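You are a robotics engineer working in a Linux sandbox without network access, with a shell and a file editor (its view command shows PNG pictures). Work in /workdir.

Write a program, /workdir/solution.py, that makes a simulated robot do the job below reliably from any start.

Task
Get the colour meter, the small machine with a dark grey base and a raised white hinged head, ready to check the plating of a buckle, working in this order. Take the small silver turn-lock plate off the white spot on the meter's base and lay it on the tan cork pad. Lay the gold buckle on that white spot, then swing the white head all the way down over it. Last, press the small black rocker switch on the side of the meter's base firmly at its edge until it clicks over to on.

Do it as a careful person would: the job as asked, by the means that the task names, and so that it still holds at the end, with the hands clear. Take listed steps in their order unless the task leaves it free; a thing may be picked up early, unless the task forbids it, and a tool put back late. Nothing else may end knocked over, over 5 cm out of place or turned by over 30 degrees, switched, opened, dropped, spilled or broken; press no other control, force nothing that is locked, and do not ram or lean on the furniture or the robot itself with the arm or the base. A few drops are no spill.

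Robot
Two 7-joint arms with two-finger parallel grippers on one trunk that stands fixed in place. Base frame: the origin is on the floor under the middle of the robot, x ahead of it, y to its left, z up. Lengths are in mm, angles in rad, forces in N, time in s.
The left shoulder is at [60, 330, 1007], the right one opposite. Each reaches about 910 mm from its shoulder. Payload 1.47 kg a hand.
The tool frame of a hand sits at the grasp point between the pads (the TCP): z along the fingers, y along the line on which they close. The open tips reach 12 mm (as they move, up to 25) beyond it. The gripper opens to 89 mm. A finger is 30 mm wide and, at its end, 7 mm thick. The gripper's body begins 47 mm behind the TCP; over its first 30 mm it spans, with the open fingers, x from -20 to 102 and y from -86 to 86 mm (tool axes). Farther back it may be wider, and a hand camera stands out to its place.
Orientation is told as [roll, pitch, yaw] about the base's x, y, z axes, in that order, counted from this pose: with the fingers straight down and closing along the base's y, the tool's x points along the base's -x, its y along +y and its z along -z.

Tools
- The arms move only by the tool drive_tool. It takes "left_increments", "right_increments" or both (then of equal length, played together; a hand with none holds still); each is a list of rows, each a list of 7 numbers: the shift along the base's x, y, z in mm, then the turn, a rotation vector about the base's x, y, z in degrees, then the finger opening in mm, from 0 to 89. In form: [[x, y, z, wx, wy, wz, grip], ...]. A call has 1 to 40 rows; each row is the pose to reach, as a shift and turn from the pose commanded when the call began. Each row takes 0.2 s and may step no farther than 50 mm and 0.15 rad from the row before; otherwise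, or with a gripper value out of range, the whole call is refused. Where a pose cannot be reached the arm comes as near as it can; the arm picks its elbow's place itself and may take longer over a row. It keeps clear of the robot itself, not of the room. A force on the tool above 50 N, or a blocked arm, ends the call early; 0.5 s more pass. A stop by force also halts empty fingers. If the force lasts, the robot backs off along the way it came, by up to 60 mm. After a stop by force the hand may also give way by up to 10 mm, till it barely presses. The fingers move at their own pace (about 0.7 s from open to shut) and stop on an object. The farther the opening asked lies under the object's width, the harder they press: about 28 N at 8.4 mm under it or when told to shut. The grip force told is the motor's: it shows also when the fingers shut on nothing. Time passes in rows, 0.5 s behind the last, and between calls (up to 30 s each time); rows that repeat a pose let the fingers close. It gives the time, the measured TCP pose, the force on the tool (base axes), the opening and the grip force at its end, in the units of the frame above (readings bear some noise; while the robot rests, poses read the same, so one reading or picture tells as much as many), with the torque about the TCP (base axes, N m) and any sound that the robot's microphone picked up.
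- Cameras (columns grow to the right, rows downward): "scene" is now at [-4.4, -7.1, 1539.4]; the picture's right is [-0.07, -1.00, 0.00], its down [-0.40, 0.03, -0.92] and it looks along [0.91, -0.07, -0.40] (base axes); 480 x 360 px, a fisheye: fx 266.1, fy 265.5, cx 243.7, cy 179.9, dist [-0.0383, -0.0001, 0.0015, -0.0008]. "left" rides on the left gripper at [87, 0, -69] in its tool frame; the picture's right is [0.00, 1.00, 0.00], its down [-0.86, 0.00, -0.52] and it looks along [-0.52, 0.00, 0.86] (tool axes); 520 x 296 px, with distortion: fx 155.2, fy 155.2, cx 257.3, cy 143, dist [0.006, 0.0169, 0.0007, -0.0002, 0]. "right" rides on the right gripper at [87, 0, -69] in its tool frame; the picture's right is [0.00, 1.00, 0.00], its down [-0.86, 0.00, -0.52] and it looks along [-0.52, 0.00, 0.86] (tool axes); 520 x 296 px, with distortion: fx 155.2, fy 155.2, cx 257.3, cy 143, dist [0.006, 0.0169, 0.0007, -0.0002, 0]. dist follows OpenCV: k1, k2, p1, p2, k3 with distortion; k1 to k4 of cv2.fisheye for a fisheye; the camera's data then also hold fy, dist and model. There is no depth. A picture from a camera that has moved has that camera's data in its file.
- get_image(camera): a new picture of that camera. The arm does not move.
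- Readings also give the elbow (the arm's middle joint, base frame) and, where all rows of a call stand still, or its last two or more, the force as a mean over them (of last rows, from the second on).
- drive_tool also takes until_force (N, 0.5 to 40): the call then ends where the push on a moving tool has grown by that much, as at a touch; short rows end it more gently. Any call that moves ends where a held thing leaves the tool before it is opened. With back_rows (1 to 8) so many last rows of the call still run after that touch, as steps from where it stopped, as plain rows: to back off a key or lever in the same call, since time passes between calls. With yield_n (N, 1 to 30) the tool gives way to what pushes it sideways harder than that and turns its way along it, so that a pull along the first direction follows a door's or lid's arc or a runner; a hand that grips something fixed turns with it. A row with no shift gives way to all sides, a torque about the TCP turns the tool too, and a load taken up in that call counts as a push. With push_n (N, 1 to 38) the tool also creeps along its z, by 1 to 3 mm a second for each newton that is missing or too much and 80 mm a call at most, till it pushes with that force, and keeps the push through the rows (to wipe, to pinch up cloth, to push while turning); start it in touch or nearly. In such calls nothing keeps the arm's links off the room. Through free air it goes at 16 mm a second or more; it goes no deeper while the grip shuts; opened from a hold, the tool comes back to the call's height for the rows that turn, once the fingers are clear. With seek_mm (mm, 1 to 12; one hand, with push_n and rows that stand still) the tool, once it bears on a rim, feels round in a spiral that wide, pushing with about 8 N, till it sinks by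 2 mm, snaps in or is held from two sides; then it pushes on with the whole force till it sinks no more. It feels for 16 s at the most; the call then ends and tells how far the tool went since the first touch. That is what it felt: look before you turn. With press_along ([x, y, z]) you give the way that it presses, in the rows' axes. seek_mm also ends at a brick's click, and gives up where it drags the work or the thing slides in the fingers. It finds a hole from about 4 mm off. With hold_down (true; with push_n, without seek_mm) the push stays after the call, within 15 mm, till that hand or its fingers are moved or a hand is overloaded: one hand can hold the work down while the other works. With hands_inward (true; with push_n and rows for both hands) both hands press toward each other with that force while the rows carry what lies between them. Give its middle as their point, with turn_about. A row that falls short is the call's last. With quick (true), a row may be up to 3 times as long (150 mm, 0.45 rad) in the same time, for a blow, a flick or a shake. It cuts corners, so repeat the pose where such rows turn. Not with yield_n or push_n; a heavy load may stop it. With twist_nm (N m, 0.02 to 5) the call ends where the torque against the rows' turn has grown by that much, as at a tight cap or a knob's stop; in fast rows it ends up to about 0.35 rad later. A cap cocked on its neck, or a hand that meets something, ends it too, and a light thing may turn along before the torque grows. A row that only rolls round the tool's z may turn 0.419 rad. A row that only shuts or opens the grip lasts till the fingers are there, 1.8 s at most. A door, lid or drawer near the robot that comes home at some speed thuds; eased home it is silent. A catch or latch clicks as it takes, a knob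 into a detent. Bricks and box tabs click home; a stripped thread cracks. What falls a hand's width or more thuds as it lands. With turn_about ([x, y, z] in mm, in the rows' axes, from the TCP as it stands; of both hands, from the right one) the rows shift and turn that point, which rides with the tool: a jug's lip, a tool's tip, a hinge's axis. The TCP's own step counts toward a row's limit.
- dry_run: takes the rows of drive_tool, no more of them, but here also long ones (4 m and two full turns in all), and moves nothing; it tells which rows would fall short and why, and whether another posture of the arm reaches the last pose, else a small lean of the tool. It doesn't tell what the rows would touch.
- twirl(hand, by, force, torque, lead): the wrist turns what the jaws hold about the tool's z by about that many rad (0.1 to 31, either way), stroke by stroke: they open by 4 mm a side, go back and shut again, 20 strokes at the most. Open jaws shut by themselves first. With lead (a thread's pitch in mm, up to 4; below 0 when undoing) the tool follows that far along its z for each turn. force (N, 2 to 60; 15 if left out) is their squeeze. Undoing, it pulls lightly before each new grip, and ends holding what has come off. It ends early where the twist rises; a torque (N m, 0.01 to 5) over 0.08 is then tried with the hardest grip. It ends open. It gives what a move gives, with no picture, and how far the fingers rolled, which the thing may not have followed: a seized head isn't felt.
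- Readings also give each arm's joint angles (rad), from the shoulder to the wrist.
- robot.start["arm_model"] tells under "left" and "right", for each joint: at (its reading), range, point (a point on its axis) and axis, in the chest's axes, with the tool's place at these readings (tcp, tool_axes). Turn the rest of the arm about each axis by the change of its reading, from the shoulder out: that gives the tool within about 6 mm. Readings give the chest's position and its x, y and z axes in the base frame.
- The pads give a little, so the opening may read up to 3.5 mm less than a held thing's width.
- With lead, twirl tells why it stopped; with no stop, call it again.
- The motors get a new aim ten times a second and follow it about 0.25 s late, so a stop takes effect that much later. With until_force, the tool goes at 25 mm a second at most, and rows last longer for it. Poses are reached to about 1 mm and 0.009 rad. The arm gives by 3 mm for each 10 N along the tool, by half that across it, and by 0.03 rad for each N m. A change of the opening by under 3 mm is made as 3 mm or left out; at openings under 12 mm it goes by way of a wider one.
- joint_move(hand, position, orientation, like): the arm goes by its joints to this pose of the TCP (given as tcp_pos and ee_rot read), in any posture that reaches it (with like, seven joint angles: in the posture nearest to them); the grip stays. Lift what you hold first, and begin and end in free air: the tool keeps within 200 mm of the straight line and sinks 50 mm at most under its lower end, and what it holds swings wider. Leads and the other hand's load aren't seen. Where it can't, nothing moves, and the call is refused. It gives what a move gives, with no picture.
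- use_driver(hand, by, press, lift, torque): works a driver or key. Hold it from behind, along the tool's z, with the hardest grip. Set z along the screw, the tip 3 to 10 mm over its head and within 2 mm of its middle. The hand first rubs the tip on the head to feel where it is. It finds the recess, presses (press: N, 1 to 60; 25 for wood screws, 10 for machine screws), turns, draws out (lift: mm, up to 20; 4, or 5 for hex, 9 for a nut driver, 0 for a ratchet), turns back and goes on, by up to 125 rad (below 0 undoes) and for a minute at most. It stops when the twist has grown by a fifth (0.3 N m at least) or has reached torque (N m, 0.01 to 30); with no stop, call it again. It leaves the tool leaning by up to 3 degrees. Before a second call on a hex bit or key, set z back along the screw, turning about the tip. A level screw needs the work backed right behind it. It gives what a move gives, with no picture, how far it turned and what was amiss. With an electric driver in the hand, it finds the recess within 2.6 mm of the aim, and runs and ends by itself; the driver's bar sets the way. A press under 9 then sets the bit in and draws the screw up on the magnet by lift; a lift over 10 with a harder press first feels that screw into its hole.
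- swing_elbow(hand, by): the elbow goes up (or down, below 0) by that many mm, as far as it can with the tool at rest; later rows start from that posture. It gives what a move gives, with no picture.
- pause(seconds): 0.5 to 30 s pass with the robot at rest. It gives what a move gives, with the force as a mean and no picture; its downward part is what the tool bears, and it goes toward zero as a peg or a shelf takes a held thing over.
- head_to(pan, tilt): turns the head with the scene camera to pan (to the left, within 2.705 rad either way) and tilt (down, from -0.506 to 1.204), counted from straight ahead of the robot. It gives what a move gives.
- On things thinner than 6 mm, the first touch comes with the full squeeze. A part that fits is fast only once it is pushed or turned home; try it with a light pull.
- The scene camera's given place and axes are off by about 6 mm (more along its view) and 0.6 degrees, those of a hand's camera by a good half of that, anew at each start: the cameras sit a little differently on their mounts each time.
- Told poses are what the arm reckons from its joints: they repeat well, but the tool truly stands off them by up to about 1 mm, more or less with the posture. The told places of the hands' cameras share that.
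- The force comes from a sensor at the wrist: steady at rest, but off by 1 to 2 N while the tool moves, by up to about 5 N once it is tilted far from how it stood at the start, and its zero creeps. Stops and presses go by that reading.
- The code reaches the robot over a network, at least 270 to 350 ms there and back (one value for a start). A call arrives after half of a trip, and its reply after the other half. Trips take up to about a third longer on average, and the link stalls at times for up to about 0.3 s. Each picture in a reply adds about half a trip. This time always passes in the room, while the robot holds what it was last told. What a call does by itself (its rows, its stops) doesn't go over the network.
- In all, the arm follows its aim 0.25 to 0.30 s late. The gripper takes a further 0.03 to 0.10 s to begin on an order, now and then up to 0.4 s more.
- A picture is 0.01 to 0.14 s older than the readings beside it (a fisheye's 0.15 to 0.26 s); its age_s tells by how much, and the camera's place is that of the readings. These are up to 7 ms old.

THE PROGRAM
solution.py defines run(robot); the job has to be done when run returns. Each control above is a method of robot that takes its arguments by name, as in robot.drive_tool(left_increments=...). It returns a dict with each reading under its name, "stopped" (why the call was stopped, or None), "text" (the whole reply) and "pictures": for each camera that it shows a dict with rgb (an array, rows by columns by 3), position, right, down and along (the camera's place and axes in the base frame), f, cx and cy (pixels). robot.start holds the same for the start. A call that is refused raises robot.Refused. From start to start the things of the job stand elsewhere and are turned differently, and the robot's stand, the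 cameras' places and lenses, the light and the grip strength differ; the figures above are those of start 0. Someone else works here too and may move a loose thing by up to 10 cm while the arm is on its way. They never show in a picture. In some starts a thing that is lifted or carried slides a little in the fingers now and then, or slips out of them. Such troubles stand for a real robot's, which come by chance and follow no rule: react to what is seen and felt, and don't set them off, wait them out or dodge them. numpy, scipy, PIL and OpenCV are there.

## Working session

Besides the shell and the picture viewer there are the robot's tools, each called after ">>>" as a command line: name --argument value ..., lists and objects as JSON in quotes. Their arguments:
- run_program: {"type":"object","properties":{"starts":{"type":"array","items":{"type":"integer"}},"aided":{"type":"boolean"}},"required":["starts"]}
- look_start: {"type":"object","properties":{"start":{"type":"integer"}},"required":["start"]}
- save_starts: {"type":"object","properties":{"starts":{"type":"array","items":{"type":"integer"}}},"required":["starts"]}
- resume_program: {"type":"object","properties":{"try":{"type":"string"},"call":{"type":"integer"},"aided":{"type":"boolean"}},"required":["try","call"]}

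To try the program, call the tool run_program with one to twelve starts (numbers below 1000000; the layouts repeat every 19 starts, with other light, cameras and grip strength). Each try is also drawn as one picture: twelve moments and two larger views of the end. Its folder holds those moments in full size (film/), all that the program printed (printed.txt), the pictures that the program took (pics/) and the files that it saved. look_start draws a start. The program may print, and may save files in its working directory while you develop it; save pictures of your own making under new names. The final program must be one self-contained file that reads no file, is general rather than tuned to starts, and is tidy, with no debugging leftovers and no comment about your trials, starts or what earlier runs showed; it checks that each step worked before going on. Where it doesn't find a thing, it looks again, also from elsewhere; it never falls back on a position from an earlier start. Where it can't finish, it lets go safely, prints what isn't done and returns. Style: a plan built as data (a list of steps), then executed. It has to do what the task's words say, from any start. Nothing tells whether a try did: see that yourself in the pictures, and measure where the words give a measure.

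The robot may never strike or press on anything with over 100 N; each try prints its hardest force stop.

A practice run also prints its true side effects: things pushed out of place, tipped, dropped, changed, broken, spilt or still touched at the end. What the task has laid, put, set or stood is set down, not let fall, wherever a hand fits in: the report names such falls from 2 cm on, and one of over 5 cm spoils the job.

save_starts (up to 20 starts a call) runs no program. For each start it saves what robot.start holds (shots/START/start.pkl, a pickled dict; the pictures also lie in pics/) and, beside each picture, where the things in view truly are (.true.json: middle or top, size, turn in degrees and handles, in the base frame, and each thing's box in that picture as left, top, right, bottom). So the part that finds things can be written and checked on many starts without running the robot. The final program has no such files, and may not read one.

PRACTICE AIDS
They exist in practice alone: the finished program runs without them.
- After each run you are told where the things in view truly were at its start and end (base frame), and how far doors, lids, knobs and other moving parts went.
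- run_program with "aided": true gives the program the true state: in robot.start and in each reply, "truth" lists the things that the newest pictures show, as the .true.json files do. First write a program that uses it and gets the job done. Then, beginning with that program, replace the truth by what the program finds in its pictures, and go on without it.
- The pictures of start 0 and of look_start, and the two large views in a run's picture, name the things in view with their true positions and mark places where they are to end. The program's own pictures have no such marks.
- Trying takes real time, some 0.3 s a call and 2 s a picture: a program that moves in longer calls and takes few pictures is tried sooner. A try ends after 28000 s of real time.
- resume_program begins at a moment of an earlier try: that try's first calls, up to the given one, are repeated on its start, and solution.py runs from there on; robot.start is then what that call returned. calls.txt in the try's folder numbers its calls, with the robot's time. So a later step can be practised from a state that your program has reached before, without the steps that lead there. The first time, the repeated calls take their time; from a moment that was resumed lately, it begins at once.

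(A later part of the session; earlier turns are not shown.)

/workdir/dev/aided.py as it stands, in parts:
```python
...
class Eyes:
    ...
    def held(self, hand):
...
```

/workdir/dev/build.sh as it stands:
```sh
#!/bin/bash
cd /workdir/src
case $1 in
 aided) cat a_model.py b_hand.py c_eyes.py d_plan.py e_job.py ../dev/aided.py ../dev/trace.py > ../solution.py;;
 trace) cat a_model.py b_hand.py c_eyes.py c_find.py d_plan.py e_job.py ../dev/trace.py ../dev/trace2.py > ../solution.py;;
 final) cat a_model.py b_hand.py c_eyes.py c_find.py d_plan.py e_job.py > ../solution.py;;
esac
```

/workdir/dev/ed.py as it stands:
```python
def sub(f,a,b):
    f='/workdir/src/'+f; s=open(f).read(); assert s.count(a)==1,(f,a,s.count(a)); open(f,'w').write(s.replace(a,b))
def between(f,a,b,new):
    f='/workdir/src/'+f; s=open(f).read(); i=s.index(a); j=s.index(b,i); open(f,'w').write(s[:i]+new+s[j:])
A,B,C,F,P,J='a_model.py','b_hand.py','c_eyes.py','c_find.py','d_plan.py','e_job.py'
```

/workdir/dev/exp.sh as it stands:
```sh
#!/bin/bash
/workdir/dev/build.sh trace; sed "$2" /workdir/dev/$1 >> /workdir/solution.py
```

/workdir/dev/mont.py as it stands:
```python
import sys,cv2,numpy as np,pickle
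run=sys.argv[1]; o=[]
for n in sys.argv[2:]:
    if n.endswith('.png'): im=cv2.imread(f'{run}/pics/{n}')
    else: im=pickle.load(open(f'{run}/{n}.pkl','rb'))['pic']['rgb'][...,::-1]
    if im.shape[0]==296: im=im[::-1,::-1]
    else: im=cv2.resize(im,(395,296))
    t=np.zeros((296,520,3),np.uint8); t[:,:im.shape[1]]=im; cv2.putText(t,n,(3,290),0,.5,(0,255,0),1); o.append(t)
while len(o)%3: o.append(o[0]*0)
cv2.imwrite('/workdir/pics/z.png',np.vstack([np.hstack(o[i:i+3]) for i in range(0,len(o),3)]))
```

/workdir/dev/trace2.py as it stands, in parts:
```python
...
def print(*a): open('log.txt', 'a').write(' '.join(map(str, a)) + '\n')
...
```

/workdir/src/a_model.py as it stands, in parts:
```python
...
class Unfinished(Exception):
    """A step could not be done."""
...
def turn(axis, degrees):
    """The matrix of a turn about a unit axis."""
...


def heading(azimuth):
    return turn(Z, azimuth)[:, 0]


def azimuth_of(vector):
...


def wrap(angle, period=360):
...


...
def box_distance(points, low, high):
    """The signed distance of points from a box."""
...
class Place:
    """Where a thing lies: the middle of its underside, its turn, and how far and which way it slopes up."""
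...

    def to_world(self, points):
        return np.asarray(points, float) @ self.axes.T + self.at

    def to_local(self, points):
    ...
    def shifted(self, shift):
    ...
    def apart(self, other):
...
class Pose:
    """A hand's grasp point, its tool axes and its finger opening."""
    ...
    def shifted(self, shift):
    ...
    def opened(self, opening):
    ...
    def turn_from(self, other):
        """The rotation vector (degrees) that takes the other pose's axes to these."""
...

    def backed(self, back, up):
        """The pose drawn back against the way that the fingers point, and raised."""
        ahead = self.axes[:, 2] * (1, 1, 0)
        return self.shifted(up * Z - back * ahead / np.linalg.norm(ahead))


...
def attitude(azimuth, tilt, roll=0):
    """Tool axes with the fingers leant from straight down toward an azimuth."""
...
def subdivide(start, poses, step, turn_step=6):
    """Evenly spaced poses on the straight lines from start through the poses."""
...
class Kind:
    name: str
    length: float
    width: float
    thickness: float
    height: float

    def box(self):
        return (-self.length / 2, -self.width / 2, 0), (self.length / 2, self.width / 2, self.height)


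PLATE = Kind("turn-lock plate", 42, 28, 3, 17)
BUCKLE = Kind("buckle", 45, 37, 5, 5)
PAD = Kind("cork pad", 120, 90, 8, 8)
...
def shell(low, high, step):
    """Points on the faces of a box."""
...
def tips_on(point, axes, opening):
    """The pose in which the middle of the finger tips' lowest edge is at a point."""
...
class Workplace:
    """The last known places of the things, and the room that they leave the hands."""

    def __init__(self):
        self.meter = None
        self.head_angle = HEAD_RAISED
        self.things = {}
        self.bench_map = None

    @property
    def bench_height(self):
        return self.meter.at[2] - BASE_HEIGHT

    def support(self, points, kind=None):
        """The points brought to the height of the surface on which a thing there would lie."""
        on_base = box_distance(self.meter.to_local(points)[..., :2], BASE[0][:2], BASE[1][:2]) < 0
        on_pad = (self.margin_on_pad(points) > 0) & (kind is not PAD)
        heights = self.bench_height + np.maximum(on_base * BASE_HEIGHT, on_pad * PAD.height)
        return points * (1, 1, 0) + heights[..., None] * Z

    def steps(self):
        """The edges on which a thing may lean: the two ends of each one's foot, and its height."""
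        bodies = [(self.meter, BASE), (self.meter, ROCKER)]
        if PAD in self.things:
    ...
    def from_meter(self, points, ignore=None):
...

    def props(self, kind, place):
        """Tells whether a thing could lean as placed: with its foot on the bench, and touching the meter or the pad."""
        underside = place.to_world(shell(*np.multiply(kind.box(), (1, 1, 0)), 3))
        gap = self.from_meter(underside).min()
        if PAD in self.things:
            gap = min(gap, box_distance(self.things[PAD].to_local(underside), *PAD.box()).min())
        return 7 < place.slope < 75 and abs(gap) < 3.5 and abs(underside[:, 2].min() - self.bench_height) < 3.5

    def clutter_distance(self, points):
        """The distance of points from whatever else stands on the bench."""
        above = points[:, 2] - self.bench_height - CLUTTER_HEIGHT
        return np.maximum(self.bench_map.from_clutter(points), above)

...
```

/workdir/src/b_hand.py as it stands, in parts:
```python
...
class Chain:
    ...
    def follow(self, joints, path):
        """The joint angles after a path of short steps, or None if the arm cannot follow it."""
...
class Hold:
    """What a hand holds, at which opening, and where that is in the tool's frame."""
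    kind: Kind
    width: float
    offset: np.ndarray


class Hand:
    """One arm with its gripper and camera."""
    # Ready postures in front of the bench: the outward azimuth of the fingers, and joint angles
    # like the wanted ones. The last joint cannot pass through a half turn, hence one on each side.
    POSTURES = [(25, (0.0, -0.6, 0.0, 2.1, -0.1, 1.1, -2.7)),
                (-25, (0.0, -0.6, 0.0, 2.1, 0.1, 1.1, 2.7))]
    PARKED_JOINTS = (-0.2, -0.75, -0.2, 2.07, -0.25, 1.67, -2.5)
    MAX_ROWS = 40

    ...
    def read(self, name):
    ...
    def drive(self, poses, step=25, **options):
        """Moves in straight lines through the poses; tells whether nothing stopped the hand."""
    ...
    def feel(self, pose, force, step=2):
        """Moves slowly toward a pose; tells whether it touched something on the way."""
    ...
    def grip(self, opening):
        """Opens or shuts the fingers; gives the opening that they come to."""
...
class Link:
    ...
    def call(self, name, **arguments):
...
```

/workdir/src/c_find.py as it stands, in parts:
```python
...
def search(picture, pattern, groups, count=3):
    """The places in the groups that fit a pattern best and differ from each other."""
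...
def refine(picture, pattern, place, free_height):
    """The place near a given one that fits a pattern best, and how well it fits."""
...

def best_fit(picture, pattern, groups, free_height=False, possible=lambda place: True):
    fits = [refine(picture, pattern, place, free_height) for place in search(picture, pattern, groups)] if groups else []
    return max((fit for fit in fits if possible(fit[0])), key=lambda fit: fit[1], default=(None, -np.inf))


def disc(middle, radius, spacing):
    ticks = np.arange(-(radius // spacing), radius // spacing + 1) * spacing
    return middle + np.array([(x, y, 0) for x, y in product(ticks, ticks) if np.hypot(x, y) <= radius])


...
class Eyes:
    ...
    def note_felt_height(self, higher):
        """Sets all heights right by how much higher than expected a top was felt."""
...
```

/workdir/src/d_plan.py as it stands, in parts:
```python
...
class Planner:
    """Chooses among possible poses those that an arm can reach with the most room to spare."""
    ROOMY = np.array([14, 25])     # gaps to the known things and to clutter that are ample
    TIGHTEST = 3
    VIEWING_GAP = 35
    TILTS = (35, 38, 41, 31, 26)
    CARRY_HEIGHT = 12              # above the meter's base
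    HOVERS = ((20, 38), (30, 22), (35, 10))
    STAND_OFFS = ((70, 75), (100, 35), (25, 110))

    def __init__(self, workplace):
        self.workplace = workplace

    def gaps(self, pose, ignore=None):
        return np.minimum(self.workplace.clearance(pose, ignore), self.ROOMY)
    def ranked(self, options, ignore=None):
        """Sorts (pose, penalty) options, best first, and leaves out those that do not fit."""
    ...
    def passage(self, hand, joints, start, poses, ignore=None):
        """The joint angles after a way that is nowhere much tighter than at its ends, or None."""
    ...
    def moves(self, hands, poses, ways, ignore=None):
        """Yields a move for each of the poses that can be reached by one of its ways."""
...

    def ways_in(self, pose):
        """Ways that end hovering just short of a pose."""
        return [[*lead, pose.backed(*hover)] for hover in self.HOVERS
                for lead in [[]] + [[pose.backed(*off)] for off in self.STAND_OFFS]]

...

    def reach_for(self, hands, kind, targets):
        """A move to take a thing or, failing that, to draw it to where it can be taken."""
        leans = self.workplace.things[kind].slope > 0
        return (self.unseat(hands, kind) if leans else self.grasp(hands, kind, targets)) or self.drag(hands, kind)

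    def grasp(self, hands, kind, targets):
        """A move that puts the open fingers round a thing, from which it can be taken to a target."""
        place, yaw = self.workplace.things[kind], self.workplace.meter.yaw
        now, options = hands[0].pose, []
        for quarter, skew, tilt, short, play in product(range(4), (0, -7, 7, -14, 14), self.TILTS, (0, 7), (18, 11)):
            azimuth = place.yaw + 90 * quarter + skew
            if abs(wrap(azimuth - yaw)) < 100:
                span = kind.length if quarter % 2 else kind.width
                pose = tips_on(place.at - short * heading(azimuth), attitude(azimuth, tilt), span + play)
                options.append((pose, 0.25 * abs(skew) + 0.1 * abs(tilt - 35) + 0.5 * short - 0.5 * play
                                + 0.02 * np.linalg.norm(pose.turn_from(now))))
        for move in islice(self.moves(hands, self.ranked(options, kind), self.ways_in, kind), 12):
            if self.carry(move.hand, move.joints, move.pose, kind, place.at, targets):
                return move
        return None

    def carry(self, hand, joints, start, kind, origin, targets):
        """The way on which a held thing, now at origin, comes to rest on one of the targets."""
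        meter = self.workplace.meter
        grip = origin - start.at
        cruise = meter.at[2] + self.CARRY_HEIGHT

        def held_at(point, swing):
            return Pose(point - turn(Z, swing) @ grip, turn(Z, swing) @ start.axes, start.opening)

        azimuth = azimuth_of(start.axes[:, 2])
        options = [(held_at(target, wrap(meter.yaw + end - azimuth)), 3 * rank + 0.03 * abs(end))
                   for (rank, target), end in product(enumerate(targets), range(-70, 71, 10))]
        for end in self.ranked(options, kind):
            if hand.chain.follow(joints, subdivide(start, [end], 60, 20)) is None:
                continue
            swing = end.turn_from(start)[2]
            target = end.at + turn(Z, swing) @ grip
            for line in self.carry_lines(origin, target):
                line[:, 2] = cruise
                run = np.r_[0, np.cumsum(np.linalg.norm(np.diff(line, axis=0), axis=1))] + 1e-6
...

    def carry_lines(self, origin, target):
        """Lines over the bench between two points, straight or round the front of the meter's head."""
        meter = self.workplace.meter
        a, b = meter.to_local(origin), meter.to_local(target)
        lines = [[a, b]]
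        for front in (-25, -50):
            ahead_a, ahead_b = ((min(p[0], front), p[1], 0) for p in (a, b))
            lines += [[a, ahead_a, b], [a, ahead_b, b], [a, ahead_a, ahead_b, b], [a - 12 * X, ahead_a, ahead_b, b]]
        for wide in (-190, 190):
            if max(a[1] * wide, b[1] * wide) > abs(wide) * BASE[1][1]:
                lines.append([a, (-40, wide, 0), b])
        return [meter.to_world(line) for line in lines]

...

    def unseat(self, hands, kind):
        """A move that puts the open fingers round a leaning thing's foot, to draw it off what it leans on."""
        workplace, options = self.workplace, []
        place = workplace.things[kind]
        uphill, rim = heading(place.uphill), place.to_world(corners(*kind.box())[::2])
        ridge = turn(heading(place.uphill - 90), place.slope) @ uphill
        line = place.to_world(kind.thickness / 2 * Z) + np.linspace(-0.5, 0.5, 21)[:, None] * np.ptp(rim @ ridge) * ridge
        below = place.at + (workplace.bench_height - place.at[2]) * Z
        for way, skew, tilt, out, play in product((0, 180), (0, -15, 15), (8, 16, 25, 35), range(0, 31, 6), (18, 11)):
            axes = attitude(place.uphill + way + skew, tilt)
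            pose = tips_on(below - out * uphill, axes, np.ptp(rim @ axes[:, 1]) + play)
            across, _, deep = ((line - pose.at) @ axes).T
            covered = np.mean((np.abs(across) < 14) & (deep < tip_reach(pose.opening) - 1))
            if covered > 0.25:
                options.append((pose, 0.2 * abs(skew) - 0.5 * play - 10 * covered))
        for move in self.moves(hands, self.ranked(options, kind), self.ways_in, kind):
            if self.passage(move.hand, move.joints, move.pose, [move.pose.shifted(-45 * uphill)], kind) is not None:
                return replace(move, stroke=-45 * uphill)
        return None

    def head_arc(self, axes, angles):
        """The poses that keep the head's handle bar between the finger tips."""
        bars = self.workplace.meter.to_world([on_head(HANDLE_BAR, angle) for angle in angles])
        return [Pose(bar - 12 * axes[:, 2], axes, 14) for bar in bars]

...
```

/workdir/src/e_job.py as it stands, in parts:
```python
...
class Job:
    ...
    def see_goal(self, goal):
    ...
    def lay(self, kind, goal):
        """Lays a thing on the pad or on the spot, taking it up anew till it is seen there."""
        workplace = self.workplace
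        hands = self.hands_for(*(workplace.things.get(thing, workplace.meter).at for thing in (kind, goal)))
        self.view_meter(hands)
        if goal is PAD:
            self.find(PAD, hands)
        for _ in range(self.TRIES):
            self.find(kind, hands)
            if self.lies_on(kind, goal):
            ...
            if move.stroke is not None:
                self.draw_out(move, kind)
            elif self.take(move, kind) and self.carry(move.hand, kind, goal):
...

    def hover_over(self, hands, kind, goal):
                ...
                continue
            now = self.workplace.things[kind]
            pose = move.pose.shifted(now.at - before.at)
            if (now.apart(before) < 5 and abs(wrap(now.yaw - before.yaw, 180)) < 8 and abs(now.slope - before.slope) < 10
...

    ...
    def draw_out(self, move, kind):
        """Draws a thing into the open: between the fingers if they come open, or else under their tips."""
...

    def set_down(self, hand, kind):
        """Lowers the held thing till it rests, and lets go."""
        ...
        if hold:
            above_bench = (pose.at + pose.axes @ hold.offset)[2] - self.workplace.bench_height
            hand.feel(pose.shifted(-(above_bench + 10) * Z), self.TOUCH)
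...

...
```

```bash
cd /workdir && for s in 40 41; do echo == $s; grep -v "mount\|felt\|rk pad\| meter" runs/021_start$s/log.txt | cut -c1-130 | head -30; grep -A1 DROP runs/021_start$s/log.txt | cut -c1-130; done; python dev/mont.py runs 021_start39/22_right 021_start39/23_right 021_start39/28_right 021_start42/09_right 021_start42/11_right 021_start42/13_right && echo ok
```

```text
== 40
  [4] t=17.9 right  plate: 1.21 at [1 0 0] 89 err [0 0 0] -1 (0.9s)
   grasp right  az -1 tilt 35 roll -0 w 60 way 1 gaps [12. 25.] 0.4s
  [5] t=22.9 right  plate: 1.16 at [ 57 -37   0] 91 err [1 1 0] 3 (1.0s)
   grasp right posture+3 az 77 tilt 38 roll -0 w 46 way 1 gaps [12. 25.] 11.5s
  [6] t=52.6 right  plate: 0.97 at [ 56 -34   0] 89 err [-1  5  0] 1 (0.9s)
no way x 11 off 18
  [8] t=70.6 right  plate: 1.23 at [ 53 -34   0] 87 err [-2  4  0] -0 (1.0s)
   grasp right  az 73 tilt 41 roll -0 w 46 way 1 gaps [12. 25.] 4.3s
  [9] t=78.6 MISS right  plate: 0.79 at [ 59 -39   0] -3 err [ 5 -1  0] -90 (2.2s)
  [10] t=83.3 right  plate: 1.28 at [ 53 -34   0] 87 err [-1  3  0] -0 (1.0s)
   grasp right  az 73 tilt 41 roll -0 w 46 way 1 gaps [12. 25.] 4.2s
  [11] t=91.1 MISS right  plate: 0.75 at [ 59 -41   0] -4 err [ 5 -3  0] 89 (2.2s)
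  [12] t=95.7 right  plate: 1.30 at [ 53 -35   0] 86 err [-1  3  0] -1 (0.9s)
   grasp right  az 72 tilt 38 roll -0 w 46 way 1 gaps [12. 25.] 6.3s
  [13] t=105.5 right  plate: 1.08 at [ 54 -33   0] 86 err [-1  5  0] -1 (0.8s)
DROP turn-lock plate x -2 off 15
  [15] t=120.8 right  plate: 1.10 at [ -1 -83 -13] 220 slope 36 up 90 err [ 4  8 12] 5 TILT 35 (2.3s)
   unseat right  az 90 tilt 8 roll -0 w 68 way 1 gaps [ 4. 25.] 0.2s
  [16] t=127.6 right  plate: 1.13 at [ -5 -85 -10] 222 slope 43 up 96 err [-1  6 15] 7 TILT 35 (1.9s)
   unseat right  az 81 tilt 8 roll -0 w 66 way 1 gaps [ 3. 25.] 0.3s
  [17] t=131.7 MISS right  plate: 0.81 at [ -4 -80 -25] 39 err [ 0 11  0] 4 TILT 35 (2.5s)
  [18] t=136.8 MISS right  plate: 0.87 at [ -3 -85 -14] 216 slope 31 up 80 err [ 1  6 11] 1 TILT 35 (2.5s)
  [19] t=155.6 right  plate: 0.89 at [ -1 -90 -14] 89 slope 33 up 95 err [ 4  1 11] 54 TILT 35 (1.8s)
   unseat right posture+3 az 95 tilt 25 roll -0 w 43 way 1 gaps [ 6. 25.] 0.4s
  [20] t=174.5 right  plate: 1.22 at [ -5 -86 -10] 221 slope 43 up 95 err [-1  5 15] 6 TILT 35 (2.4s)
   unseat right  az 80 tilt 8 roll -0 w 66 way 1 gaps [ 4. 25.] 0.4s
  [21] t=179.6 MISS right  plate: 0.80 at [ -3 -78 -25] 37 err [ 1 13  0] 2 TILT 35 (2.3s)
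  [22] t=184.4 MISS right  plate: 0.83 at [ -4 -83 -14] 216 slope 36 up 83 err [ 0  8 11] 1 TILT 35 (2.6s)
  [23] t=203.2 MISS right  plate: 0.76 at [  2 -82 -25] 13 err [7 9 0] -22 TILT 35 (2.4s)
  [24] t=207.3 MISS right  plate: 0.71 at [ -9 -84 -25] 22 err [-5  7  0] -13 TILT 35 (2.2s)
DROP turn-lock plate x -2 off 15
  [14] t=120.8 right rk pad: 0.87 at [  91 -161  -25] 106 err [3 1 0] 1 (0.3s)
--
DROP turn-lock plate x 3 off 1
  [49] t=469.9 right rk pad: 0.86 at [ 102 -185  -25] 116 err [ 3 -4  0] -1 (0.3s)
== 41
  [5] t=24.4 MISS right turn-lock plate: none (0.1s)
  [6] t=29.8 right  plate: 1.28 at [2 1 0] 91 err [1 1 0] 1 (0.9s)
   grasp right  az 1 tilt 35 roll -0 w 60 way 1 gaps [12. 25.] 0.4s
  [7] t=32.9 right  plate: 1.46 at [2 1 0] 91 err [1 1 0] 1 (0.9s)
DROP turn-lock plate x 10 off 12
  [9] t=47.8 MISS right  plate: 0.76 at [ 29 -95 -25] 46 err [16 -5  0] -44 TILT 39 (2.3s)
  [10] t=53.1 right  plate: 1.10 at [ 11 -85 -11] 89 slope 38 up 96 err [-2  5 14] -1 TILT 39 (2.3s)
   unseat NONE 0.3s
   drag right  az -0 tilt 35 roll -45 w 0 way 1 gaps [14. 25.] 1.1s
  [11] t=59.9 right  plate: 1.01 at [ 14 -88 -14] 88 slope 37 up 87 err [ 1  2 10] -2 TILT 39 (2.3s)
  [13] t=74.6 right  plate: 0.87 at [ 42 -93 -25] 45 err [21 -2  0] -53 TILT 40 (2.4s)
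   grasp NONE 0.2s
   drag right  az -0 tilt 35 roll -75 w 0 way 1 gaps [14. 25.] 1.2s
  [14] t=81.6 right  plate: 0.90 at [ 20 -87 -13] 100 slope 40 up 100 err [-1  4 12] 2 TILT 40 (2.2s)
   unseat NONE 0.3s
   drag right  az 15 tilt 35 roll -45 w 0 way 1 gaps [14. 25.] 1.1s
  [15] t=88.2 right  plate: 0.92 at [ 19 -79  -5] 138 slope 59 up 102 err [-2 12 20] 40 TILT 40 (2.0s)
   unseat NONE 0.2s
   drag right  az -0 tilt 35 roll -0 w 0 way 1 gaps [14. 25.] 1.1s
  [16] t=94.1 MISS right  plate: 0.86 at [ 25 -87 -14] 92 slope 36 up 97 err [ 4  4 10] -6 TILT 40 (2.1s)
  [17] t=98.7 MISS right  plate: 0.49 at [-45 -11   0] 90 err [-66  80  25] -8 TILT 40 (1.9s)
  [18] t=103.3 right  plate: 0.97 at [ 32 -91 -19] 191 slope 39 up 104 err [11  0  6] -87 TILT 40 (2.2s)
   unseat NONE 0.3s
   drag right  az 15 tilt 35 roll -45 w 0 way 1 gaps [14. 25.] 1.2s
  [19] t=109.7 MISS right  plate: 0.67 at [ 36 -96 -25] 47 err [15 -5  0] -51 TILT 40 (2.4s)
  [20] t=114.7 right  plate: 1.06 at [ 17 -82  -5] 142 slope 64 up 106 err [-4  9 20] 44 TILT 40 (2.4s)
   unseat NONE 0.2s
   drag right  az -0 tilt 35 roll -0 w 0 way 1 gaps [14. 25.] 1.2s
  [21] t=121.1 MISS right  plate: 0.64 at [ 41 -94 -25] 40 err [20 -3  0] -58 TILT 40 (2.2s)
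  [22] t=125.8 MISS right  plate: 0.56 at [ 11 -73  -4] 146 slope 71 up 91 err [-10  18  20] 48 TILT 40 (2.0s)
DROP turn-lock plate x 10 off 12
  [8] t=47.8 right rk pad: 0.71 at [  40 -342  -25] 69 err [ 2 -6  0] 0 (0.3s)
ok
```

View /workdir/pics/z.png

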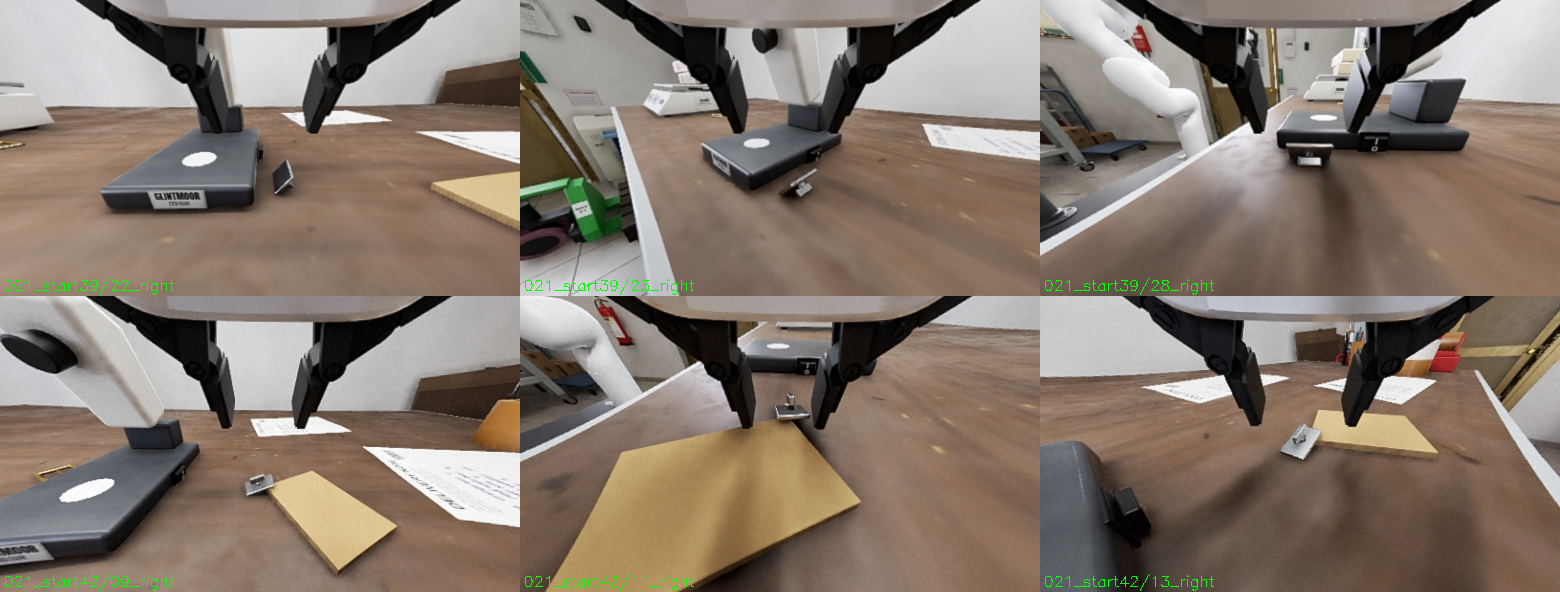

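```bash
cd /workdir && sed -n 22,34p runs/020_start38/calls.txt | cut -c1-150; sed -n 16,21p runs/020_start38/trace.txt | cut -c1-130; sed -n 14,26p runs/015_start33/calls.txt | cut -c1-150; grep -B5 "held thing" runs/015_start33/trace.txt | cut -c1-130; grep -c "held thing" runs/01[0-5]*/trace.txt | grep -v ":0"
```

```text
22 58.0 s drive_tool
23 59.3 s drive_tool
24 61.4 s drive_tool
25 61.8 s get_image
26 69.5 s drive_tool
27 70.0 s get_image
28 73.6 s drive_tool
29 76.1 s drive_tool
30 77.2 s drive_tool
31 79.2 s drive_tool
32 81.4 s drive_tool
33 81.7 s get_image
34 86.4 s drive_tool
69.5 drive_tool right n=26 uf= p=[717.5, 48.3, 1090.4] r=[0.001, -0.612, 0.051] F=[1.0, -0.2, -0.7] w=60.1 q=[0.56, 0.663, 0.072, 
73.6 drive_tool right n=2 uf=3 p=[737.7, 48.4, 1058.9] r=[0.0, -0.613, 0.049] F=[1.0, 0.2, -1.2] w=60.1 q=[0.546, 0.747, 0.068, 0.
76.1 drive_tool right n=9 uf=3 p=[737.3, 48.7, 1050.9] r=[0.0, -0.609, 0.049] F=[1.0, -0.2, -0.4] w=60.5 q=[0.545, 0.742, 0.068, 0
77.2 drive_tool right n=1 uf= p=[737.2, 48.7, 1051.7] r=[0.0, -0.609, 0.049] F=[1.1, 0.1, -1.3] w=60.1 q=[0.545, 0.742, 0.07, 0.95
79.2 drive_tool right n=2 uf= p=[737.2, 48.7, 1053.4] r=[0.002, -0.607, 0.049] F=[1.0, 0.0, 1.3] w=42.0 q=[0.543, 0.744, 0.072, 0.
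81.4 drive_tool right n=24 uf= p=[709.4, -13.3, 1064.1] r=[0.003, -0.613, 0.037] F=[0.9, -0.6, 0.6] w=22.0 q=[0.457, 0.469, 0.079,
14 34.7 s drive_tool
15 35.1 s get_image
16 38.6 s drive_tool
17 41.1 s drive_tool
18 42.2 s drive_tool
19 43.9 s drive_tool
20 46.3 s drive_tool
21 48.4 s drive_tool
22 48.8 s get_image
23 51.5 s drive_tool
24 51.9 s get_image
25 58.2 s drive_tool
26 65.2 s joint_move
34.7 drive_tool right n=2 uf= p=[663.8, 101.0, 1088.5] r=[0.003, -0.605, 0.051] F=[-0.7, -0.5, 0.7] w=60.0 q=[0.38, 0.684, 0.609, 
38.6 drive_tool right n=2 uf=3 p=[685.8, 99.5, 1060.1] r=[0.004, -0.616, 0.057] F=[-0.7, -0.3, 0.2] w=60.0 q=[0.374, 0.742, 0.586,
41.1 drive_tool right n=10 uf=3 p=[685.6, 99.6, 1051.3] r=[0.004, -0.615, 0.057] F=[-0.6, 0.0, 0.9] w=60.0 q=[0.37, 0.74, 0.583, 1
42.2 drive_tool right n=1 uf= p=[685.5, 99.8, 1051.8] r=[0.002, -0.615, 0.049] F=[-0.5, -0.4, 0.5] w=60.0 q=[0.375, 0.744, 0.579, 
43.9 drive_tool right n=2 uf= p=[685.4, 99.7, 1053.9] r=[0.004, -0.613, 0.049] F=[-0.3, -0.4, 3.1] w=42.0 q=[0.377, 0.744, 0.581, 
46.3 drive_tool right n=17 uf= p=[696.0, -12.4, 1063.9] r=[0.004, -0.616, 0.031] F=[-0.8, -0.2, 0.4] w=0.0 q=[0.072, 0.496, 0.621,
runs/013_start20/trace.txt:1
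runs/015_start33/trace.txt:1
runs/015_start35/trace.txt:1
```

```bash
cd /workdir/dev && cat > knob.py <<'E'

def run(robot):
    job = Job(robot) if 'arm_model' in robot.start else None
    h = job.hands[1]; L = job.link
    def tell(tag):
        r = L.call('get_image', camera='right'); t = [t for t in r['truth'] if 'plate' in t['name']]
        print(tag, L.reading['time'], h.pose.at, h.read('width'), t and (t[0]['centre'], t[0]['yaw'], t[0]['tilt'], t[0]['foot_top_z']))
        return t and t[0]
    t = tell('hover')
    pose = tips_on(np.array([*t['centre'][:2], 1028.0]), attitude(wrap(t['yaw'] + 90, 180), 35), 40)
    h.feel(pose.shifted(9 * Z), 3, 25); h.feel(pose.shifted(-9 * Z), 3); tell('down')
    h.drive([h.pose.shifted(0.8 * Z)]); h.grip(0); tell('grip')
    p = h.pose
    for i in range(4):
        h.drive([p.shifted(12 * Z), p.shifted((-28, -62, 12)), p.shifted((110, -280, 12))], 20); tell('out')
        if h.read('width') < 2: break
        h.drive([p.shifted((-28, -62, 12)), p.shifted(12 * Z)], 20); tell('back')
E
./exp.sh knob.py ''
```

```text
(no output)
```

>>> resume_program --try "020_start38" --call 27 --aided true

```text
start 38: the program ran to its end; ended at 83 s after 9 calls; force stops 0; side effects: none; picture: runs/022_start38/film.png
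truly, at the start (base frame, mm): turn-lock plate middle [735.0, 50.0, 1033.0], turned -90.0 degrees; cork pad middle [872.0, -211.0, 1004.0], turned 59.0 degrees; buckle middle [657.0, 418.0, 1002.0], turned -70.0 degrees; colour meter stage top [735.0, 50.0, 1025.0], turned -180.0 degrees; colour meter head middle [801.0, 50.0, 1148.0], turned to 64.5 degrees (shut 0.0, open 65.0)
truly, at the end (base frame, mm): turn-lock plate middle [783.0, -130.0, 1008.0], turned -90.0 degrees; cork pad middle [872.0, -211.0, 1004.0], turned 59.0 degrees; buckle middle [657.0, 418.0, 1002.0], turned -70.0 degrees; colour meter stage top [735.0, 50.0, 1025.0], turned -180.0 degrees; colour meter head middle [801.0, 50.0, 1148.0], turned to 64.0 degrees (shut 0.0, open 65.0); colour meter switch middle [780.0, -26.0, 1012.0], turned to -7.0 degrees (shut -7.0, open 7.0); colour meter middle [775.0, 50.0, 1037.0], turned -90.0 degrees; order sheet middle [1120.0, -270.0, 1000.0], its own corners [[1042.0, -434.0, 1000.0], [1249.0, -398.0, 1000.0], [1198.0, -106.0, 1000.0], [991.0, -142.0, 1000.0]], 100% lying open; order sheet middle [800.0, -530.0, 1000.0], its own corners [[680.0, -667.0, 1000.0], [889.0, -689.0, 1000.0], [920.0, -393.0, 1000.0], [711.0, -371.0, 1000.0]], 100% lying open
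truly, parts that move: colour meter head turns from 0 (shut) to 65 (open) degrees: 64.5 at the start, 64 to 64.5 on the way, 64 at the end; counting scale tare key slides from 0 (shut) to 2 (open) mm: -0 at the start, -0 to -0 on the way, -0 at the end; sample key slides from 0 (shut) to 2 (open) mm: -0 at the start, -0 to -0 on the way, -0 at the end; colour meter switch turns from -7 (shut) to 7 (open) degrees: -7 at the start, -7 to -7 on the way, -7 at the end
```

>>> resume_program --try "015_start33" --call 15 --aided true

```text
start 33: the program ran to its end; ended at 48 s after 9 calls; force stops 0; side effects: none; picture: runs/023_start33/film.png
truly, at the start (base frame, mm): turn-lock plate middle [685.0, 100.0, 1033.0], turned -90.0 degrees; cork pad middle [716.0, -202.0, 1004.0], turned 6.0 degrees; buckle middle [565.0, 587.0, 1002.0], turned -78.0 degrees; colour meter stage top [685.0, 100.0, 1025.0], turned 180.0 degrees; colour meter head middle [751.0, 100.0, 1148.0], turned to 64.5 degrees (shut 0.0, open 65.0)
truly, at the end (base frame, mm): turn-lock plate middle [724.0, -68.0, 1008.0], turned -91.0 degrees; cork pad middle [716.0, -202.0, 1004.0], turned 6.0 degrees; buckle middle [565.0, 587.0, 1002.0], turned -78.0 degrees; colour meter stage top [685.0, 100.0, 1025.0], turned 180.0 degrees; colour meter head middle [751.0, 100.0, 1148.0], turned to 64.4 degrees (shut 0.0, open 65.0); colour meter switch middle [730.0, 24.0, 1012.0], turned to -7.0 degrees (shut -7.0, open 7.0); colour meter middle [725.0, 100.0, 1037.0], turned -90.0 degrees; order sheet middle [1070.0, -220.0, 1000.0], its own corners [[992.0, -385.0, 1000.0], [1199.0, -348.0, 1000.0], [1148.0, -56.0, 1000.0], [941.0, -92.0, 1000.0]], 100% lying open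; order sheet middle [750.0, -480.0, 1000.0], its own corners [[630.0, -617.0, 1000.0], [839.0, -639.0, 1000.0], [870.0, -343.0, 1000.0], [661.0, -321.0, 1000.0]], 100% lying open
truly, parts that move: colour meter head turns from 0 (shut) to 65 (open) degrees: 64.5 at the start, 64.4 to 64.5 on the way, 64.4 at the end; counting scale tare key slides from 0 (shut) to 2 (open) mm: -0 at the start, -0 to -0 on the way, -0 at the end; sample key slides from 0 (shut) to 2 (open) mm: -0 at the start, -0 to -0 on the way, -0 at the end; colour meter switch turns from -7 (shut) to 7 (open) degrees: -7 at the start, -7 to -7 on the way, -7 at the end
```

```bash
cd /workdir && for d in $(ls -d runs/* | tail -2); do echo $d; cut -c1-170 $d/log.txt; done
```

```text
runs/022_start38
hover 70.0 [ 717.3   47.8 1089.7] 60.1 ([736.0, 50.0, 1033.0], -90.0, 0, [1025.0, 1042.0])
down 75.3 [ 735.3   49.9 1055.5] 42.0 ([736.0, 50.0, 1033.0], -90.0, 0, [1025.0, 1042.0])
grip 78.2 [ 735.3   49.9 1056.3] 42.0 ([737.0, 50.0, 1034.0], -90.0, 0, [1026.0, 1043.0])
  !! 82.4 drive_tool right stopped in row 15 (right hand): the held thing left the tool; the commanded pose is now the measured one None 
out 82.4 [ 802.5 -163.1 1068.5] 0.0 ([783.0, -130.0, 1008.0], -90.0, 0, [1000.0, 1017.0])
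runs/023_start33
hover 35.1 [ 664.2  100.4 1088.5] 60.0 ([685.0, 100.0, 1033.0], -90.0, 0, [1025.0, 1042.0])
down 40.3 [ 683.5   99.8 1056.3] 42.0 ([685.0, 99.0, 1033.0], -90.0, 0, [1025.0, 1042.0])
grip 43.2 [ 683.8  100.2 1056.9] 42.0 ([685.0, 99.0, 1034.0], -90.0, 1, [1025.0, 1043.0])
  !! 47.2 drive_tool right stopped in row 14 (right hand): the held thing left the tool; the commanded pose is now the measured one None 
out 47.2 [ 743.   -99.6 1069.5] 0.0 ([724.0, -68.0, 1008.0], -91.0, 0, [1000.0, 1017.0])
```

```bash
cd /workdir/dev && ./exp.sh knob.py 's/, 35), 40)/, 35), 32)/'
```

```text
(no output)
```

>>> resume_program --try "020_start38" --call 27 --aided true

```text
start 38: the program ran to its end; ended at 82 s after 9 calls; force stops 0; side effects: none; picture: runs/024_start38/film.png
truly, at the start (base frame, mm): turn-lock plate middle [735.0, 50.0, 1033.0], turned -90.0 degrees; cork pad middle [872.0, -211.0, 1004.0], turned 59.0 degrees; buckle middle [657.0, 418.0, 1002.0], turned -70.0 degrees; colour meter stage top [735.0, 50.0, 1025.0], turned -180.0 degrees; colour meter head middle [801.0, 50.0, 1148.0], turned to 64.5 degrees (shut 0.0, open 65.0)
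truly, at the end (base frame, mm): turn-lock plate middle [730.0, -46.0, 1008.0], turned -106.0 degrees; cork pad middle [872.0, -211.0, 1004.0], turned 59.0 degrees; buckle middle [657.0, 418.0, 1002.0], turned -70.0 degrees; colour meter stage top [735.0, 50.0, 1025.0], turned -180.0 degrees; colour meter head middle [800.0, 50.0, 1148.0], turned to 63.9 degrees (shut 0.0, open 65.0); colour meter switch middle [780.0, -26.0, 1012.0], turned to -7.0 degrees (shut -7.0, open 7.0); colour meter middle [775.0, 50.0, 1037.0], turned -90.0 degrees; order sheet middle [1120.0, -270.0, 1000.0], its own corners [[1042.0, -434.0, 1000.0], [1249.0, -398.0, 1000.0], [1198.0, -106.0, 1000.0], [991.0, -142.0, 1000.0]], 100% lying open; counting scale tare key middle [703.0, 538.0, 1050.0], slid to -0.0 (shut 0.0, open 2.0); sample key middle [703.0, 566.0, 1050.0], slid to -0.0 (shut 0.0, open 2.0)
truly, parts that move: colour meter head turns from 0 (shut) to 65 (open) degrees: 64.5 at the start, 63.9 to 64.5 on the way, 63.9 at the end; colour meter switch turns from -7 (shut) to 7 (open) degrees: -7 at the start, -7 to -7 on the way, -7 at the end; counting scale tare key slides from 0 (shut) to 2 (open) mm: -0 at the start, -0 to -0 on the way, -0 at the end; sample key slides from 0 (shut) to 2 (open) mm: -0 at the start, -0 to -0 on the way, -0 at the end
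```

>>> resume_program --try "015_start33" --call 15 --aided true

```text
start 33: the program ran to its end; ended at 84 s after 23 calls; force stops 0; side effects: clasp silver is still touched; picture: runs/025_start33/film.png
truly, at the start (base frame, mm): turn-lock plate middle [685.0, 100.0, 1033.0], turned -90.0 degrees; cork pad middle [716.0, -202.0, 1004.0], turned 6.0 degrees; buckle middle [565.0, 587.0, 1002.0], turned -78.0 degrees; colour meter stage top [685.0, 100.0, 1025.0], turned 180.0 degrees; colour meter head middle [751.0, 100.0, 1148.0], turned to 64.5 degrees (shut 0.0, open 65.0)
truly, at the end (base frame, mm): turn-lock plate middle [685.0, 99.0, 1041.0], turned -90.0 degrees; cork pad middle [716.0, -202.0, 1004.0], turned 6.0 degrees; buckle middle [565.0, 587.0, 1002.0], turned -78.0 degrees; colour meter stage top [685.0, 100.0, 1025.0], turned 180.0 degrees; colour meter head middle [751.0, 100.0, 1148.0], turned to 64.3 degrees (shut 0.0, open 65.0); colour meter switch middle [730.0, 24.0, 1012.0], turned to -7.0 degrees (shut -7.0, open 7.0); colour meter middle [725.0, 100.0, 1037.0], turned -90.0 degrees; counting scale tare key middle [653.0, 588.0, 1050.0], slid to -0.0 (shut 0.0, open 2.0); sample key middle [653.0, 616.0, 1050.0], slid to -0.0 (shut 0.0, open 2.0)
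truly, parts that move: colour meter head turns from 0 (shut) to 65 (open) degrees: 64.5 at the start, 64.3 to 64.5 on the way, 64.3 at the end; colour meter switch turns from -7 (shut) to 7 (open) degrees: -7 at the start, -7 to -7 on the way, -7 at the end; counting scale tare key slides from 0 (shut) to 2 (open) mm: -0 at the start, -0 to -0 on the way, -0 at the end; sample key slides from 0 (shut) to 2 (open) mm: -0 at the start, -0 to -0 on the way, -0 at the end
```

```bash
cd /workdir && for d in $(ls -d runs/* | tail -2); do echo $d; cut -c1-170 $d/log.txt; done
```

```text
runs/024_start38
hover 70.0 [ 717.6   48.1 1089.8] 60.1 ([736.0, 50.0, 1033.0], -90.0, 0, [1025.0, 1042.0])
down 75.3 [ 734.1   50.3 1057.8] 32.3 ([736.0, 49.0, 1033.0], -90.0, 0, [1025.0, 1042.0])
grip 78.4 [ 733.9   50.4 1059. ] 22.0 ([736.0, 50.0, 1033.0], -90.0, 0, [1025.0, 1042.0])
  !! 81.6 drive_tool right stopped in row 9 (right hand): the held thing left the tool; the commanded pose is now the measured one None 
out 81.6 [ 747.3  -75.8 1070.7] 0.0 ([730.0, -46.0, 1008.0], -106.0, 0, [1000.0, 1017.0])
runs/025_start33
hover 35.1 [ 664.4  100.3 1088.5] 60.0 ([685.0, 100.0, 1033.0], -90.0, 0, [1025.0, 1042.0])
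down 40.1 [ 683.8   99.7 1058.5] 31.9 ([685.0, 100.0, 1033.0], -90.0, 0, [1025.0, 1042.0])
grip 43.2 [ 683.7   99.7 1059.6] 22.1 ([685.0, 99.0, 1034.0], -90.0, 0, [1025.0, 1042.0])
out 48.2 [ 793.1 -180.1 1071.8] 22.1 ([795.0, -181.0, 1043.0], -90.0, 1, [1034.0, 1052.0])
back 53.1 [ 684.3   99.6 1070.8] 22.1 ([686.0, 99.0, 1042.0], -90.0, 1, [1033.0, 1051.0])
out 58.2 [ 793.5 -180.9 1071.4] 22.1 ([795.0, -181.0, 1043.0], -90.0, 1, [1034.0, 1052.0])
back 63.1 [ 683.3  100.  1071.7] 22.1 ([685.0, 100.0, 1044.0], -90.0, 1, [1035.0, 1053.0])
out 68.2 [ 794.5 -180.5 1072. ] 22.1 ([796.0, -181.0, 1044.0], -90.0, 1, [1035.0, 1052.0])
back 73.0 [ 683.3  100.3 1071.2] 22.1 ([685.0, 100.0, 1043.0], -90.0, 1, [1034.0, 1052.0])
out 78.0 [ 794.  -180.4 1071.8] 22.1 ([795.0, -181.0, 1044.0], -90.0, 1, [1035.0, 1052.0])
back 82.9 [ 683.1   99.9 1071.6] 22.1 ([685.0, 99.0, 1041.0], -90.0, 2, [1032.0, 1050.0])
```

```bash
cd /workdir/dev && python - <<'E'
from ed import *
sub(A,'''    def backed(self, back, up):
        """The pose drawn back against the way that the fingers point, and raised."""
        ahead = self.axes[:, 2] * (1, 1, 0)
        return self.shifted(up * Z - back * ahead / np.linalg.norm(ahead))
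''','''    def backed(self, back, up, normal=Z):
        """The pose drawn back against the way that the fingers point, and raised off a surface."""
        ahead = np.cross(normal, np.cross(self.axes[:, 2], normal))
        return self.shifted(up * normal - back * ahead / np.linalg.norm(ahead))
''')
sub(A,'''    def to_world(self, points):
        return np.asarray(points, float) @ self.axes.T + self.at
''','''    @property
    def normal(self):
        return self.axes[:, 2]

    def to_world(self, points):
        return np.asarray(points, float) @ self.axes.T + self.at
''')
sub(A,'''def heading(azimuth):''','''def turn_onto(vector, goal):
    """The matrix of the least turn that takes one direction to another."""
    return Rotation.align_vectors([goal], [vector])[0].as_matrix()


def heading(azimuth):''')
sub(A,'''    height: float

    def box''','''    height: float
    grip: tuple = None    # the length and width of the part to take it by
    floor: float = 0      # how high above the underside the finger tips come down beside that part

    def box''')
sub(A,'''PLATE = Kind("turn-lock plate", 42, 28, 3, 17)
BUCKLE = Kind("buckle", 45, 37, 5, 5)''','''PLATE = Kind("turn-lock plate", 42, 28, 3, 17, grip=(21, 10), floor=4)
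BUCKLE = Kind("buckle", 45, 37, 5, 5, grip=(45, 37))''')
between(A,'    def props(self','    def clutter_distance(self','''    def possible(self, kind, place):
        """Tells whether a thing could rest so: not in the meter or the pad, and held up by them if it slopes."""
        low, high = np.multiply(kind.box(), (1, 1, 0))
        underside = place.to_world(shell(low, high, 3))
        gap = self.from_meter(underside).min()
        if PAD in self.things and kind is not PAD:
            gap = min(gap, box_distance(self.things[PAD].to_local(underside + 4 * Z * (not place.slope)), *PAD.box()).min())
        if not place.slope:
            return gap > -3.9
        return 7 < place.slope < 75 and abs(gap) < 3.5 and abs(underside[:, 2].min() - self.bench_height) < 3.5

''')
between(B,'''    """What a hand holds''','''class Hand:''','''    """What a hand holds and at which opening; the thing's place and its normal are in the tool's frame."""
    kind: Kind
    width: float
    offset: np.ndarray
    normal: np.ndarray

    @classmethod
    def of(cls, kind, place, pose, width):
        return cls(kind, width, (place.at - pose.at) @ pose.axes * (1, 0, 1), place.normal @ pose.axes)

    def point(self, pose):
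        return pose.at + pose.axes @ self.offset


''')
sub(P,'''    def ways_in(self, pose):
        """Ways that end hovering just short of a pose."""
        return [[*lead, pose.backed(*hover)] for hover in self.HOVERS''','''    def ways_in(self, pose, normal):
        """Ways that end hovering just short of a pose on a surface."""
        return [[*lead, pose.backed(*hover, normal)] for hover in self.HOVERS''')
between(P,'    def reach_for(self','    def carry_lines(self','''    def reach_for(self, hands, kind, targets):
        """A move to take a thing or, failing that, to draw it to where it can be taken."""
        return self.grasp(hands, kind, targets) or self.drag(hands, kind)

    def grasp(self, hands, kind, targets):
        """A move that puts the open fingers round a thing, from which it can be taken to a target."""
        place, yaw = self.workplace.things[kind], self.workplace.meter.yaw
        now, options = hands[0].pose, []
        skews, tilts, lift = (self.WIDE_SKEWS, self.WIDE_TILTS, 3) if place.slope else (self.SKEWS, self.TILTS, 0)
        for quarter, skew, tilt, short, play in product(range(4), skews, tilts, (0, 7), (12, 8)):
            azimuth = 90 * quarter + skew
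            if abs(wrap(place.yaw + azimuth - yaw)) < 100:
                span = np.abs(heading(azimuth + 90)[:2]) @ kind.grip
                point = (kind.floor + lift) * Z - (short + kind.floor) * heading(azimuth)
                pose = tips_on(point, attitude(azimuth, tilt), span + play)
                pose = Pose(place.to_world(pose.at), place.axes @ pose.axes, pose.opening)
                options.append((pose, 0.25 * abs(skew) + 0.1 * abs(tilt - 35) + 0.5 * short - 0.8 * play
                                + 0.02 * np.linalg.norm(pose.turn_from(now))))
        for move in islice(self.moves(hands, self.ranked(options, kind), partial(self.ways_in, normal=place.normal), kind), 12):
            if self.carry(move.hand, move.joints, move.pose, Hold.of(kind, place, move.pose, move.pose.opening), targets):
                return move
        return None

    def carry(self, hand, joints, start, hold, targets):
        """The way on which a held thing is lifted, levelled, and brought to rest on one of the targets."""
        meter = self.workplace.meter
        level = turn_onto(start.axes @ hold.normal, Z) @ start.axes

        def held_at(point, swing):
            axes = turn(Z, swing) @ level
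            return Pose(point - axes @ hold.offset, axes, hold.width)

        azimuth = azimuth_of(-level[:, 0])
        options = [(held_at(target, wrap(meter.yaw + end - azimuth)), 3 * rank + 0.03 * abs(end))
                   for (rank, target), end in product(enumerate(targets), range(-70, 71, 10))]
        for end in self.ranked(options, hold.kind):
            if hand.chain.follow(joints, subdivide(start, [end], 60, 20)) is None:
                continue
            swing = wrap(azimuth_of(-end.axes[:, 0]) - azimuth)
            for line in self.carry_lines(hold.point(start), hold.point(end)):
                line[:, 2] = meter.at[2] + self.CARRY_HEIGHT
                run = np.r_[0, np.cumsum(np.linalg.norm(np.diff(line, axis=0), axis=1))] + 1e-6
                way = [held_at(point, swing * part) for point, part in zip(line, run / run[-1])] + [end]
                if self.passage(hand, joints, start, way, hold.kind) is not None:
                    return way
        return None

''')
between(P,'    def unseat(self','    def head_arc(self','')
sub(P,'''    TILTS = (35, 38, 41, 31, 26)
''','''    SKEWS, WIDE_SKEWS = (0, -7, 7, -14, 14), (0, -14, 14, -28, 28)
    TILTS, WIDE_TILTS = (35, 38, 41, 31, 26), (35, 45, 25, 15, 5, -10, -25)
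''')
between(J,'''            now = self.workplace.things[kind]
''','''    def set_down(self''','''            now, slack = self.workplace.things[kind], 2 if before.slope else 1
            pose = move.pose.shifted(now.to_world(kind.floor * Z) - before.to_world(kind.floor * Z))
            if (now.apart(before) < 5 * slack and abs(wrap(now.yaw - before.yaw, 180)) < 8 * slack
                    and now.normal @ before.normal > np.cos(np.radians(10 * slack))
                    and self.planner.gaps(pose, kind)[0] >= self.planner.TIGHTEST - slack):
                return replace(move, pose=pose)
        raise Unfinished(f"no hand could be brought to the {kind.name}")

    def touch_down(self, move, place):
        """Lowers the finger tips till they touch; tells whether they are about where the move has them."""
        hand, pose = move.hand, move.pose
        if hand.feel(pose.shifted(9 * place.normal), self.TOUCH, 25):
            return False
        return hand.feel(pose.shifted(-9 * place.normal), self.TOUCH) or place.slope > 0

    def take(self, move, kind):
        """Sets the finger tips down round a thing and grips it; tells whether it is held."""
        hand, place = move.hand, self.workplace.things[kind]
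        if not self.touch_down(move, place):
            return False
        higher = hand.pose.at[2] - move.pose.at[2]
        hand.drive([hand.pose.shifted(0.8 * place.normal)])
        width = hand.grip(0)
        if not min(kind.grip) - 7 < width < np.hypot(*kind.grip) + 2:
            hand.grip(move.pose.opening)
            return False
        if not place.slope:
            self.eyes.note_felt_height(higher)
        hand.holding = Hold.of(kind, self.workplace.things[kind], hand.pose, width)
        return True

    def drag(self, move, kind):
        """Draws a thing into the open under the shut finger tips."""
        hand, place = move.hand, self.workplace.things[kind]
        if self.touch_down(move, place):
            hand.drive([hand.pose.shifted(move.stroke)], 4, push_n=4, press_along=[0, 0, -1])
            hand.drive([hand.pose.backed(6, 8)])
            self.workplace.things[kind] = Place(self.workplace.support(place.at + move.stroke), place.yaw)

    def still_held(self, hand):
        """Tells whether the fingers hold their thing, and notes where it is or was last."""
        hold = hand.holding
        self.workplace.things[hold.kind] = Place(self.workplace.support(hold.point(hand.pose)))
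        if hand.read("width") < self.EMPTY:
            hand.holding = None
        return hand.holding is not None

    def carry(self, hand, kind, goal):
        """Carries the held thing low till it hangs over its goal, looking for the goal on arrival."""
        for _ in range(self.TRIES):
            targets, start = self.targets(goal), hand.pose.opened(hand.holding.width)
            way = self.planner.carry(hand, hand.read("joint angles"), start, hand.holding, targets)
            if way is None:
                break
            arrived = hand.drive([pose.opened(0) for pose in way[:-1]], 20)
            if not self.still_held(hand):
                return False
            self.see_goal(goal)
            if arrived and np.linalg.norm(self.targets(goal)[0] - targets[0]) < (10 if goal is PAD else 3):
                break
        return True

''')
sub(J,'self.draw_out(move, kind)','self.drag(move, kind)')
sub(J,'above_bench = (pose.at + pose.axes @ hold.offset)[2] - self.workplace.bench_height','above_bench = hold.point(pose)[2] - self.workplace.bench_height')
between(F,'def best_fit(','def disc(','''def best_fit(picture, pattern, groups, free_height=False, possible=lambda place: True):
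    fits = [refine(picture, pattern, place, free_height) for place in search(picture, pattern, groups)] if groups else []
    return max((fit for fit in fits if possible(fit[0])), key=lambda fit: fit[1], default=(None, -np.inf))


''')
E
grep -n "def see(self" -A22 ../src/c_find.py
```

```text
340:    def see(self, hand, kind, near=None):
341-        """Tells whether a hand's camera shows a thing near a point or its last place, and notes where."""
342-        workplace = self.workplace
343-        if near is None and kind not in workplace.things:
344-            return False
345-        picture = self.take(hand)
346-        if kind is PLATE:
347-            picture.discount(self.meter_edges(picture))
348-        near = workplace.things[kind].at if near is None else near
349-        place, score = best_fit(picture, self.PATTERNS[kind], self.flat_places(picture, kind, near))
350-        if kind is not PAD:
351-            groups = self.leaning_places(picture, kind, *((place.at, 35) if score > self.SURE[kind] else (near, 90)))
352-            aslant, other = best_fit(picture, self.PATTERNS[kind], groups, possible=partial(workplace.props, kind))
353-            if other - self.LEANING_HANDICAP > score:
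354-                place, score = aslant, other - self.LEANING_HANDICAP
355-        self.hunches.pop(kind, None)
356-        if score > self.SURE[kind]:
357-            workplace.things[kind] = place
358-        elif score > self.LIKELY[kind]:
359-            self.hunches[kind] = place
360-        return score > self.SURE[kind]
361-
362-    def meter_edges(self, picture):
```

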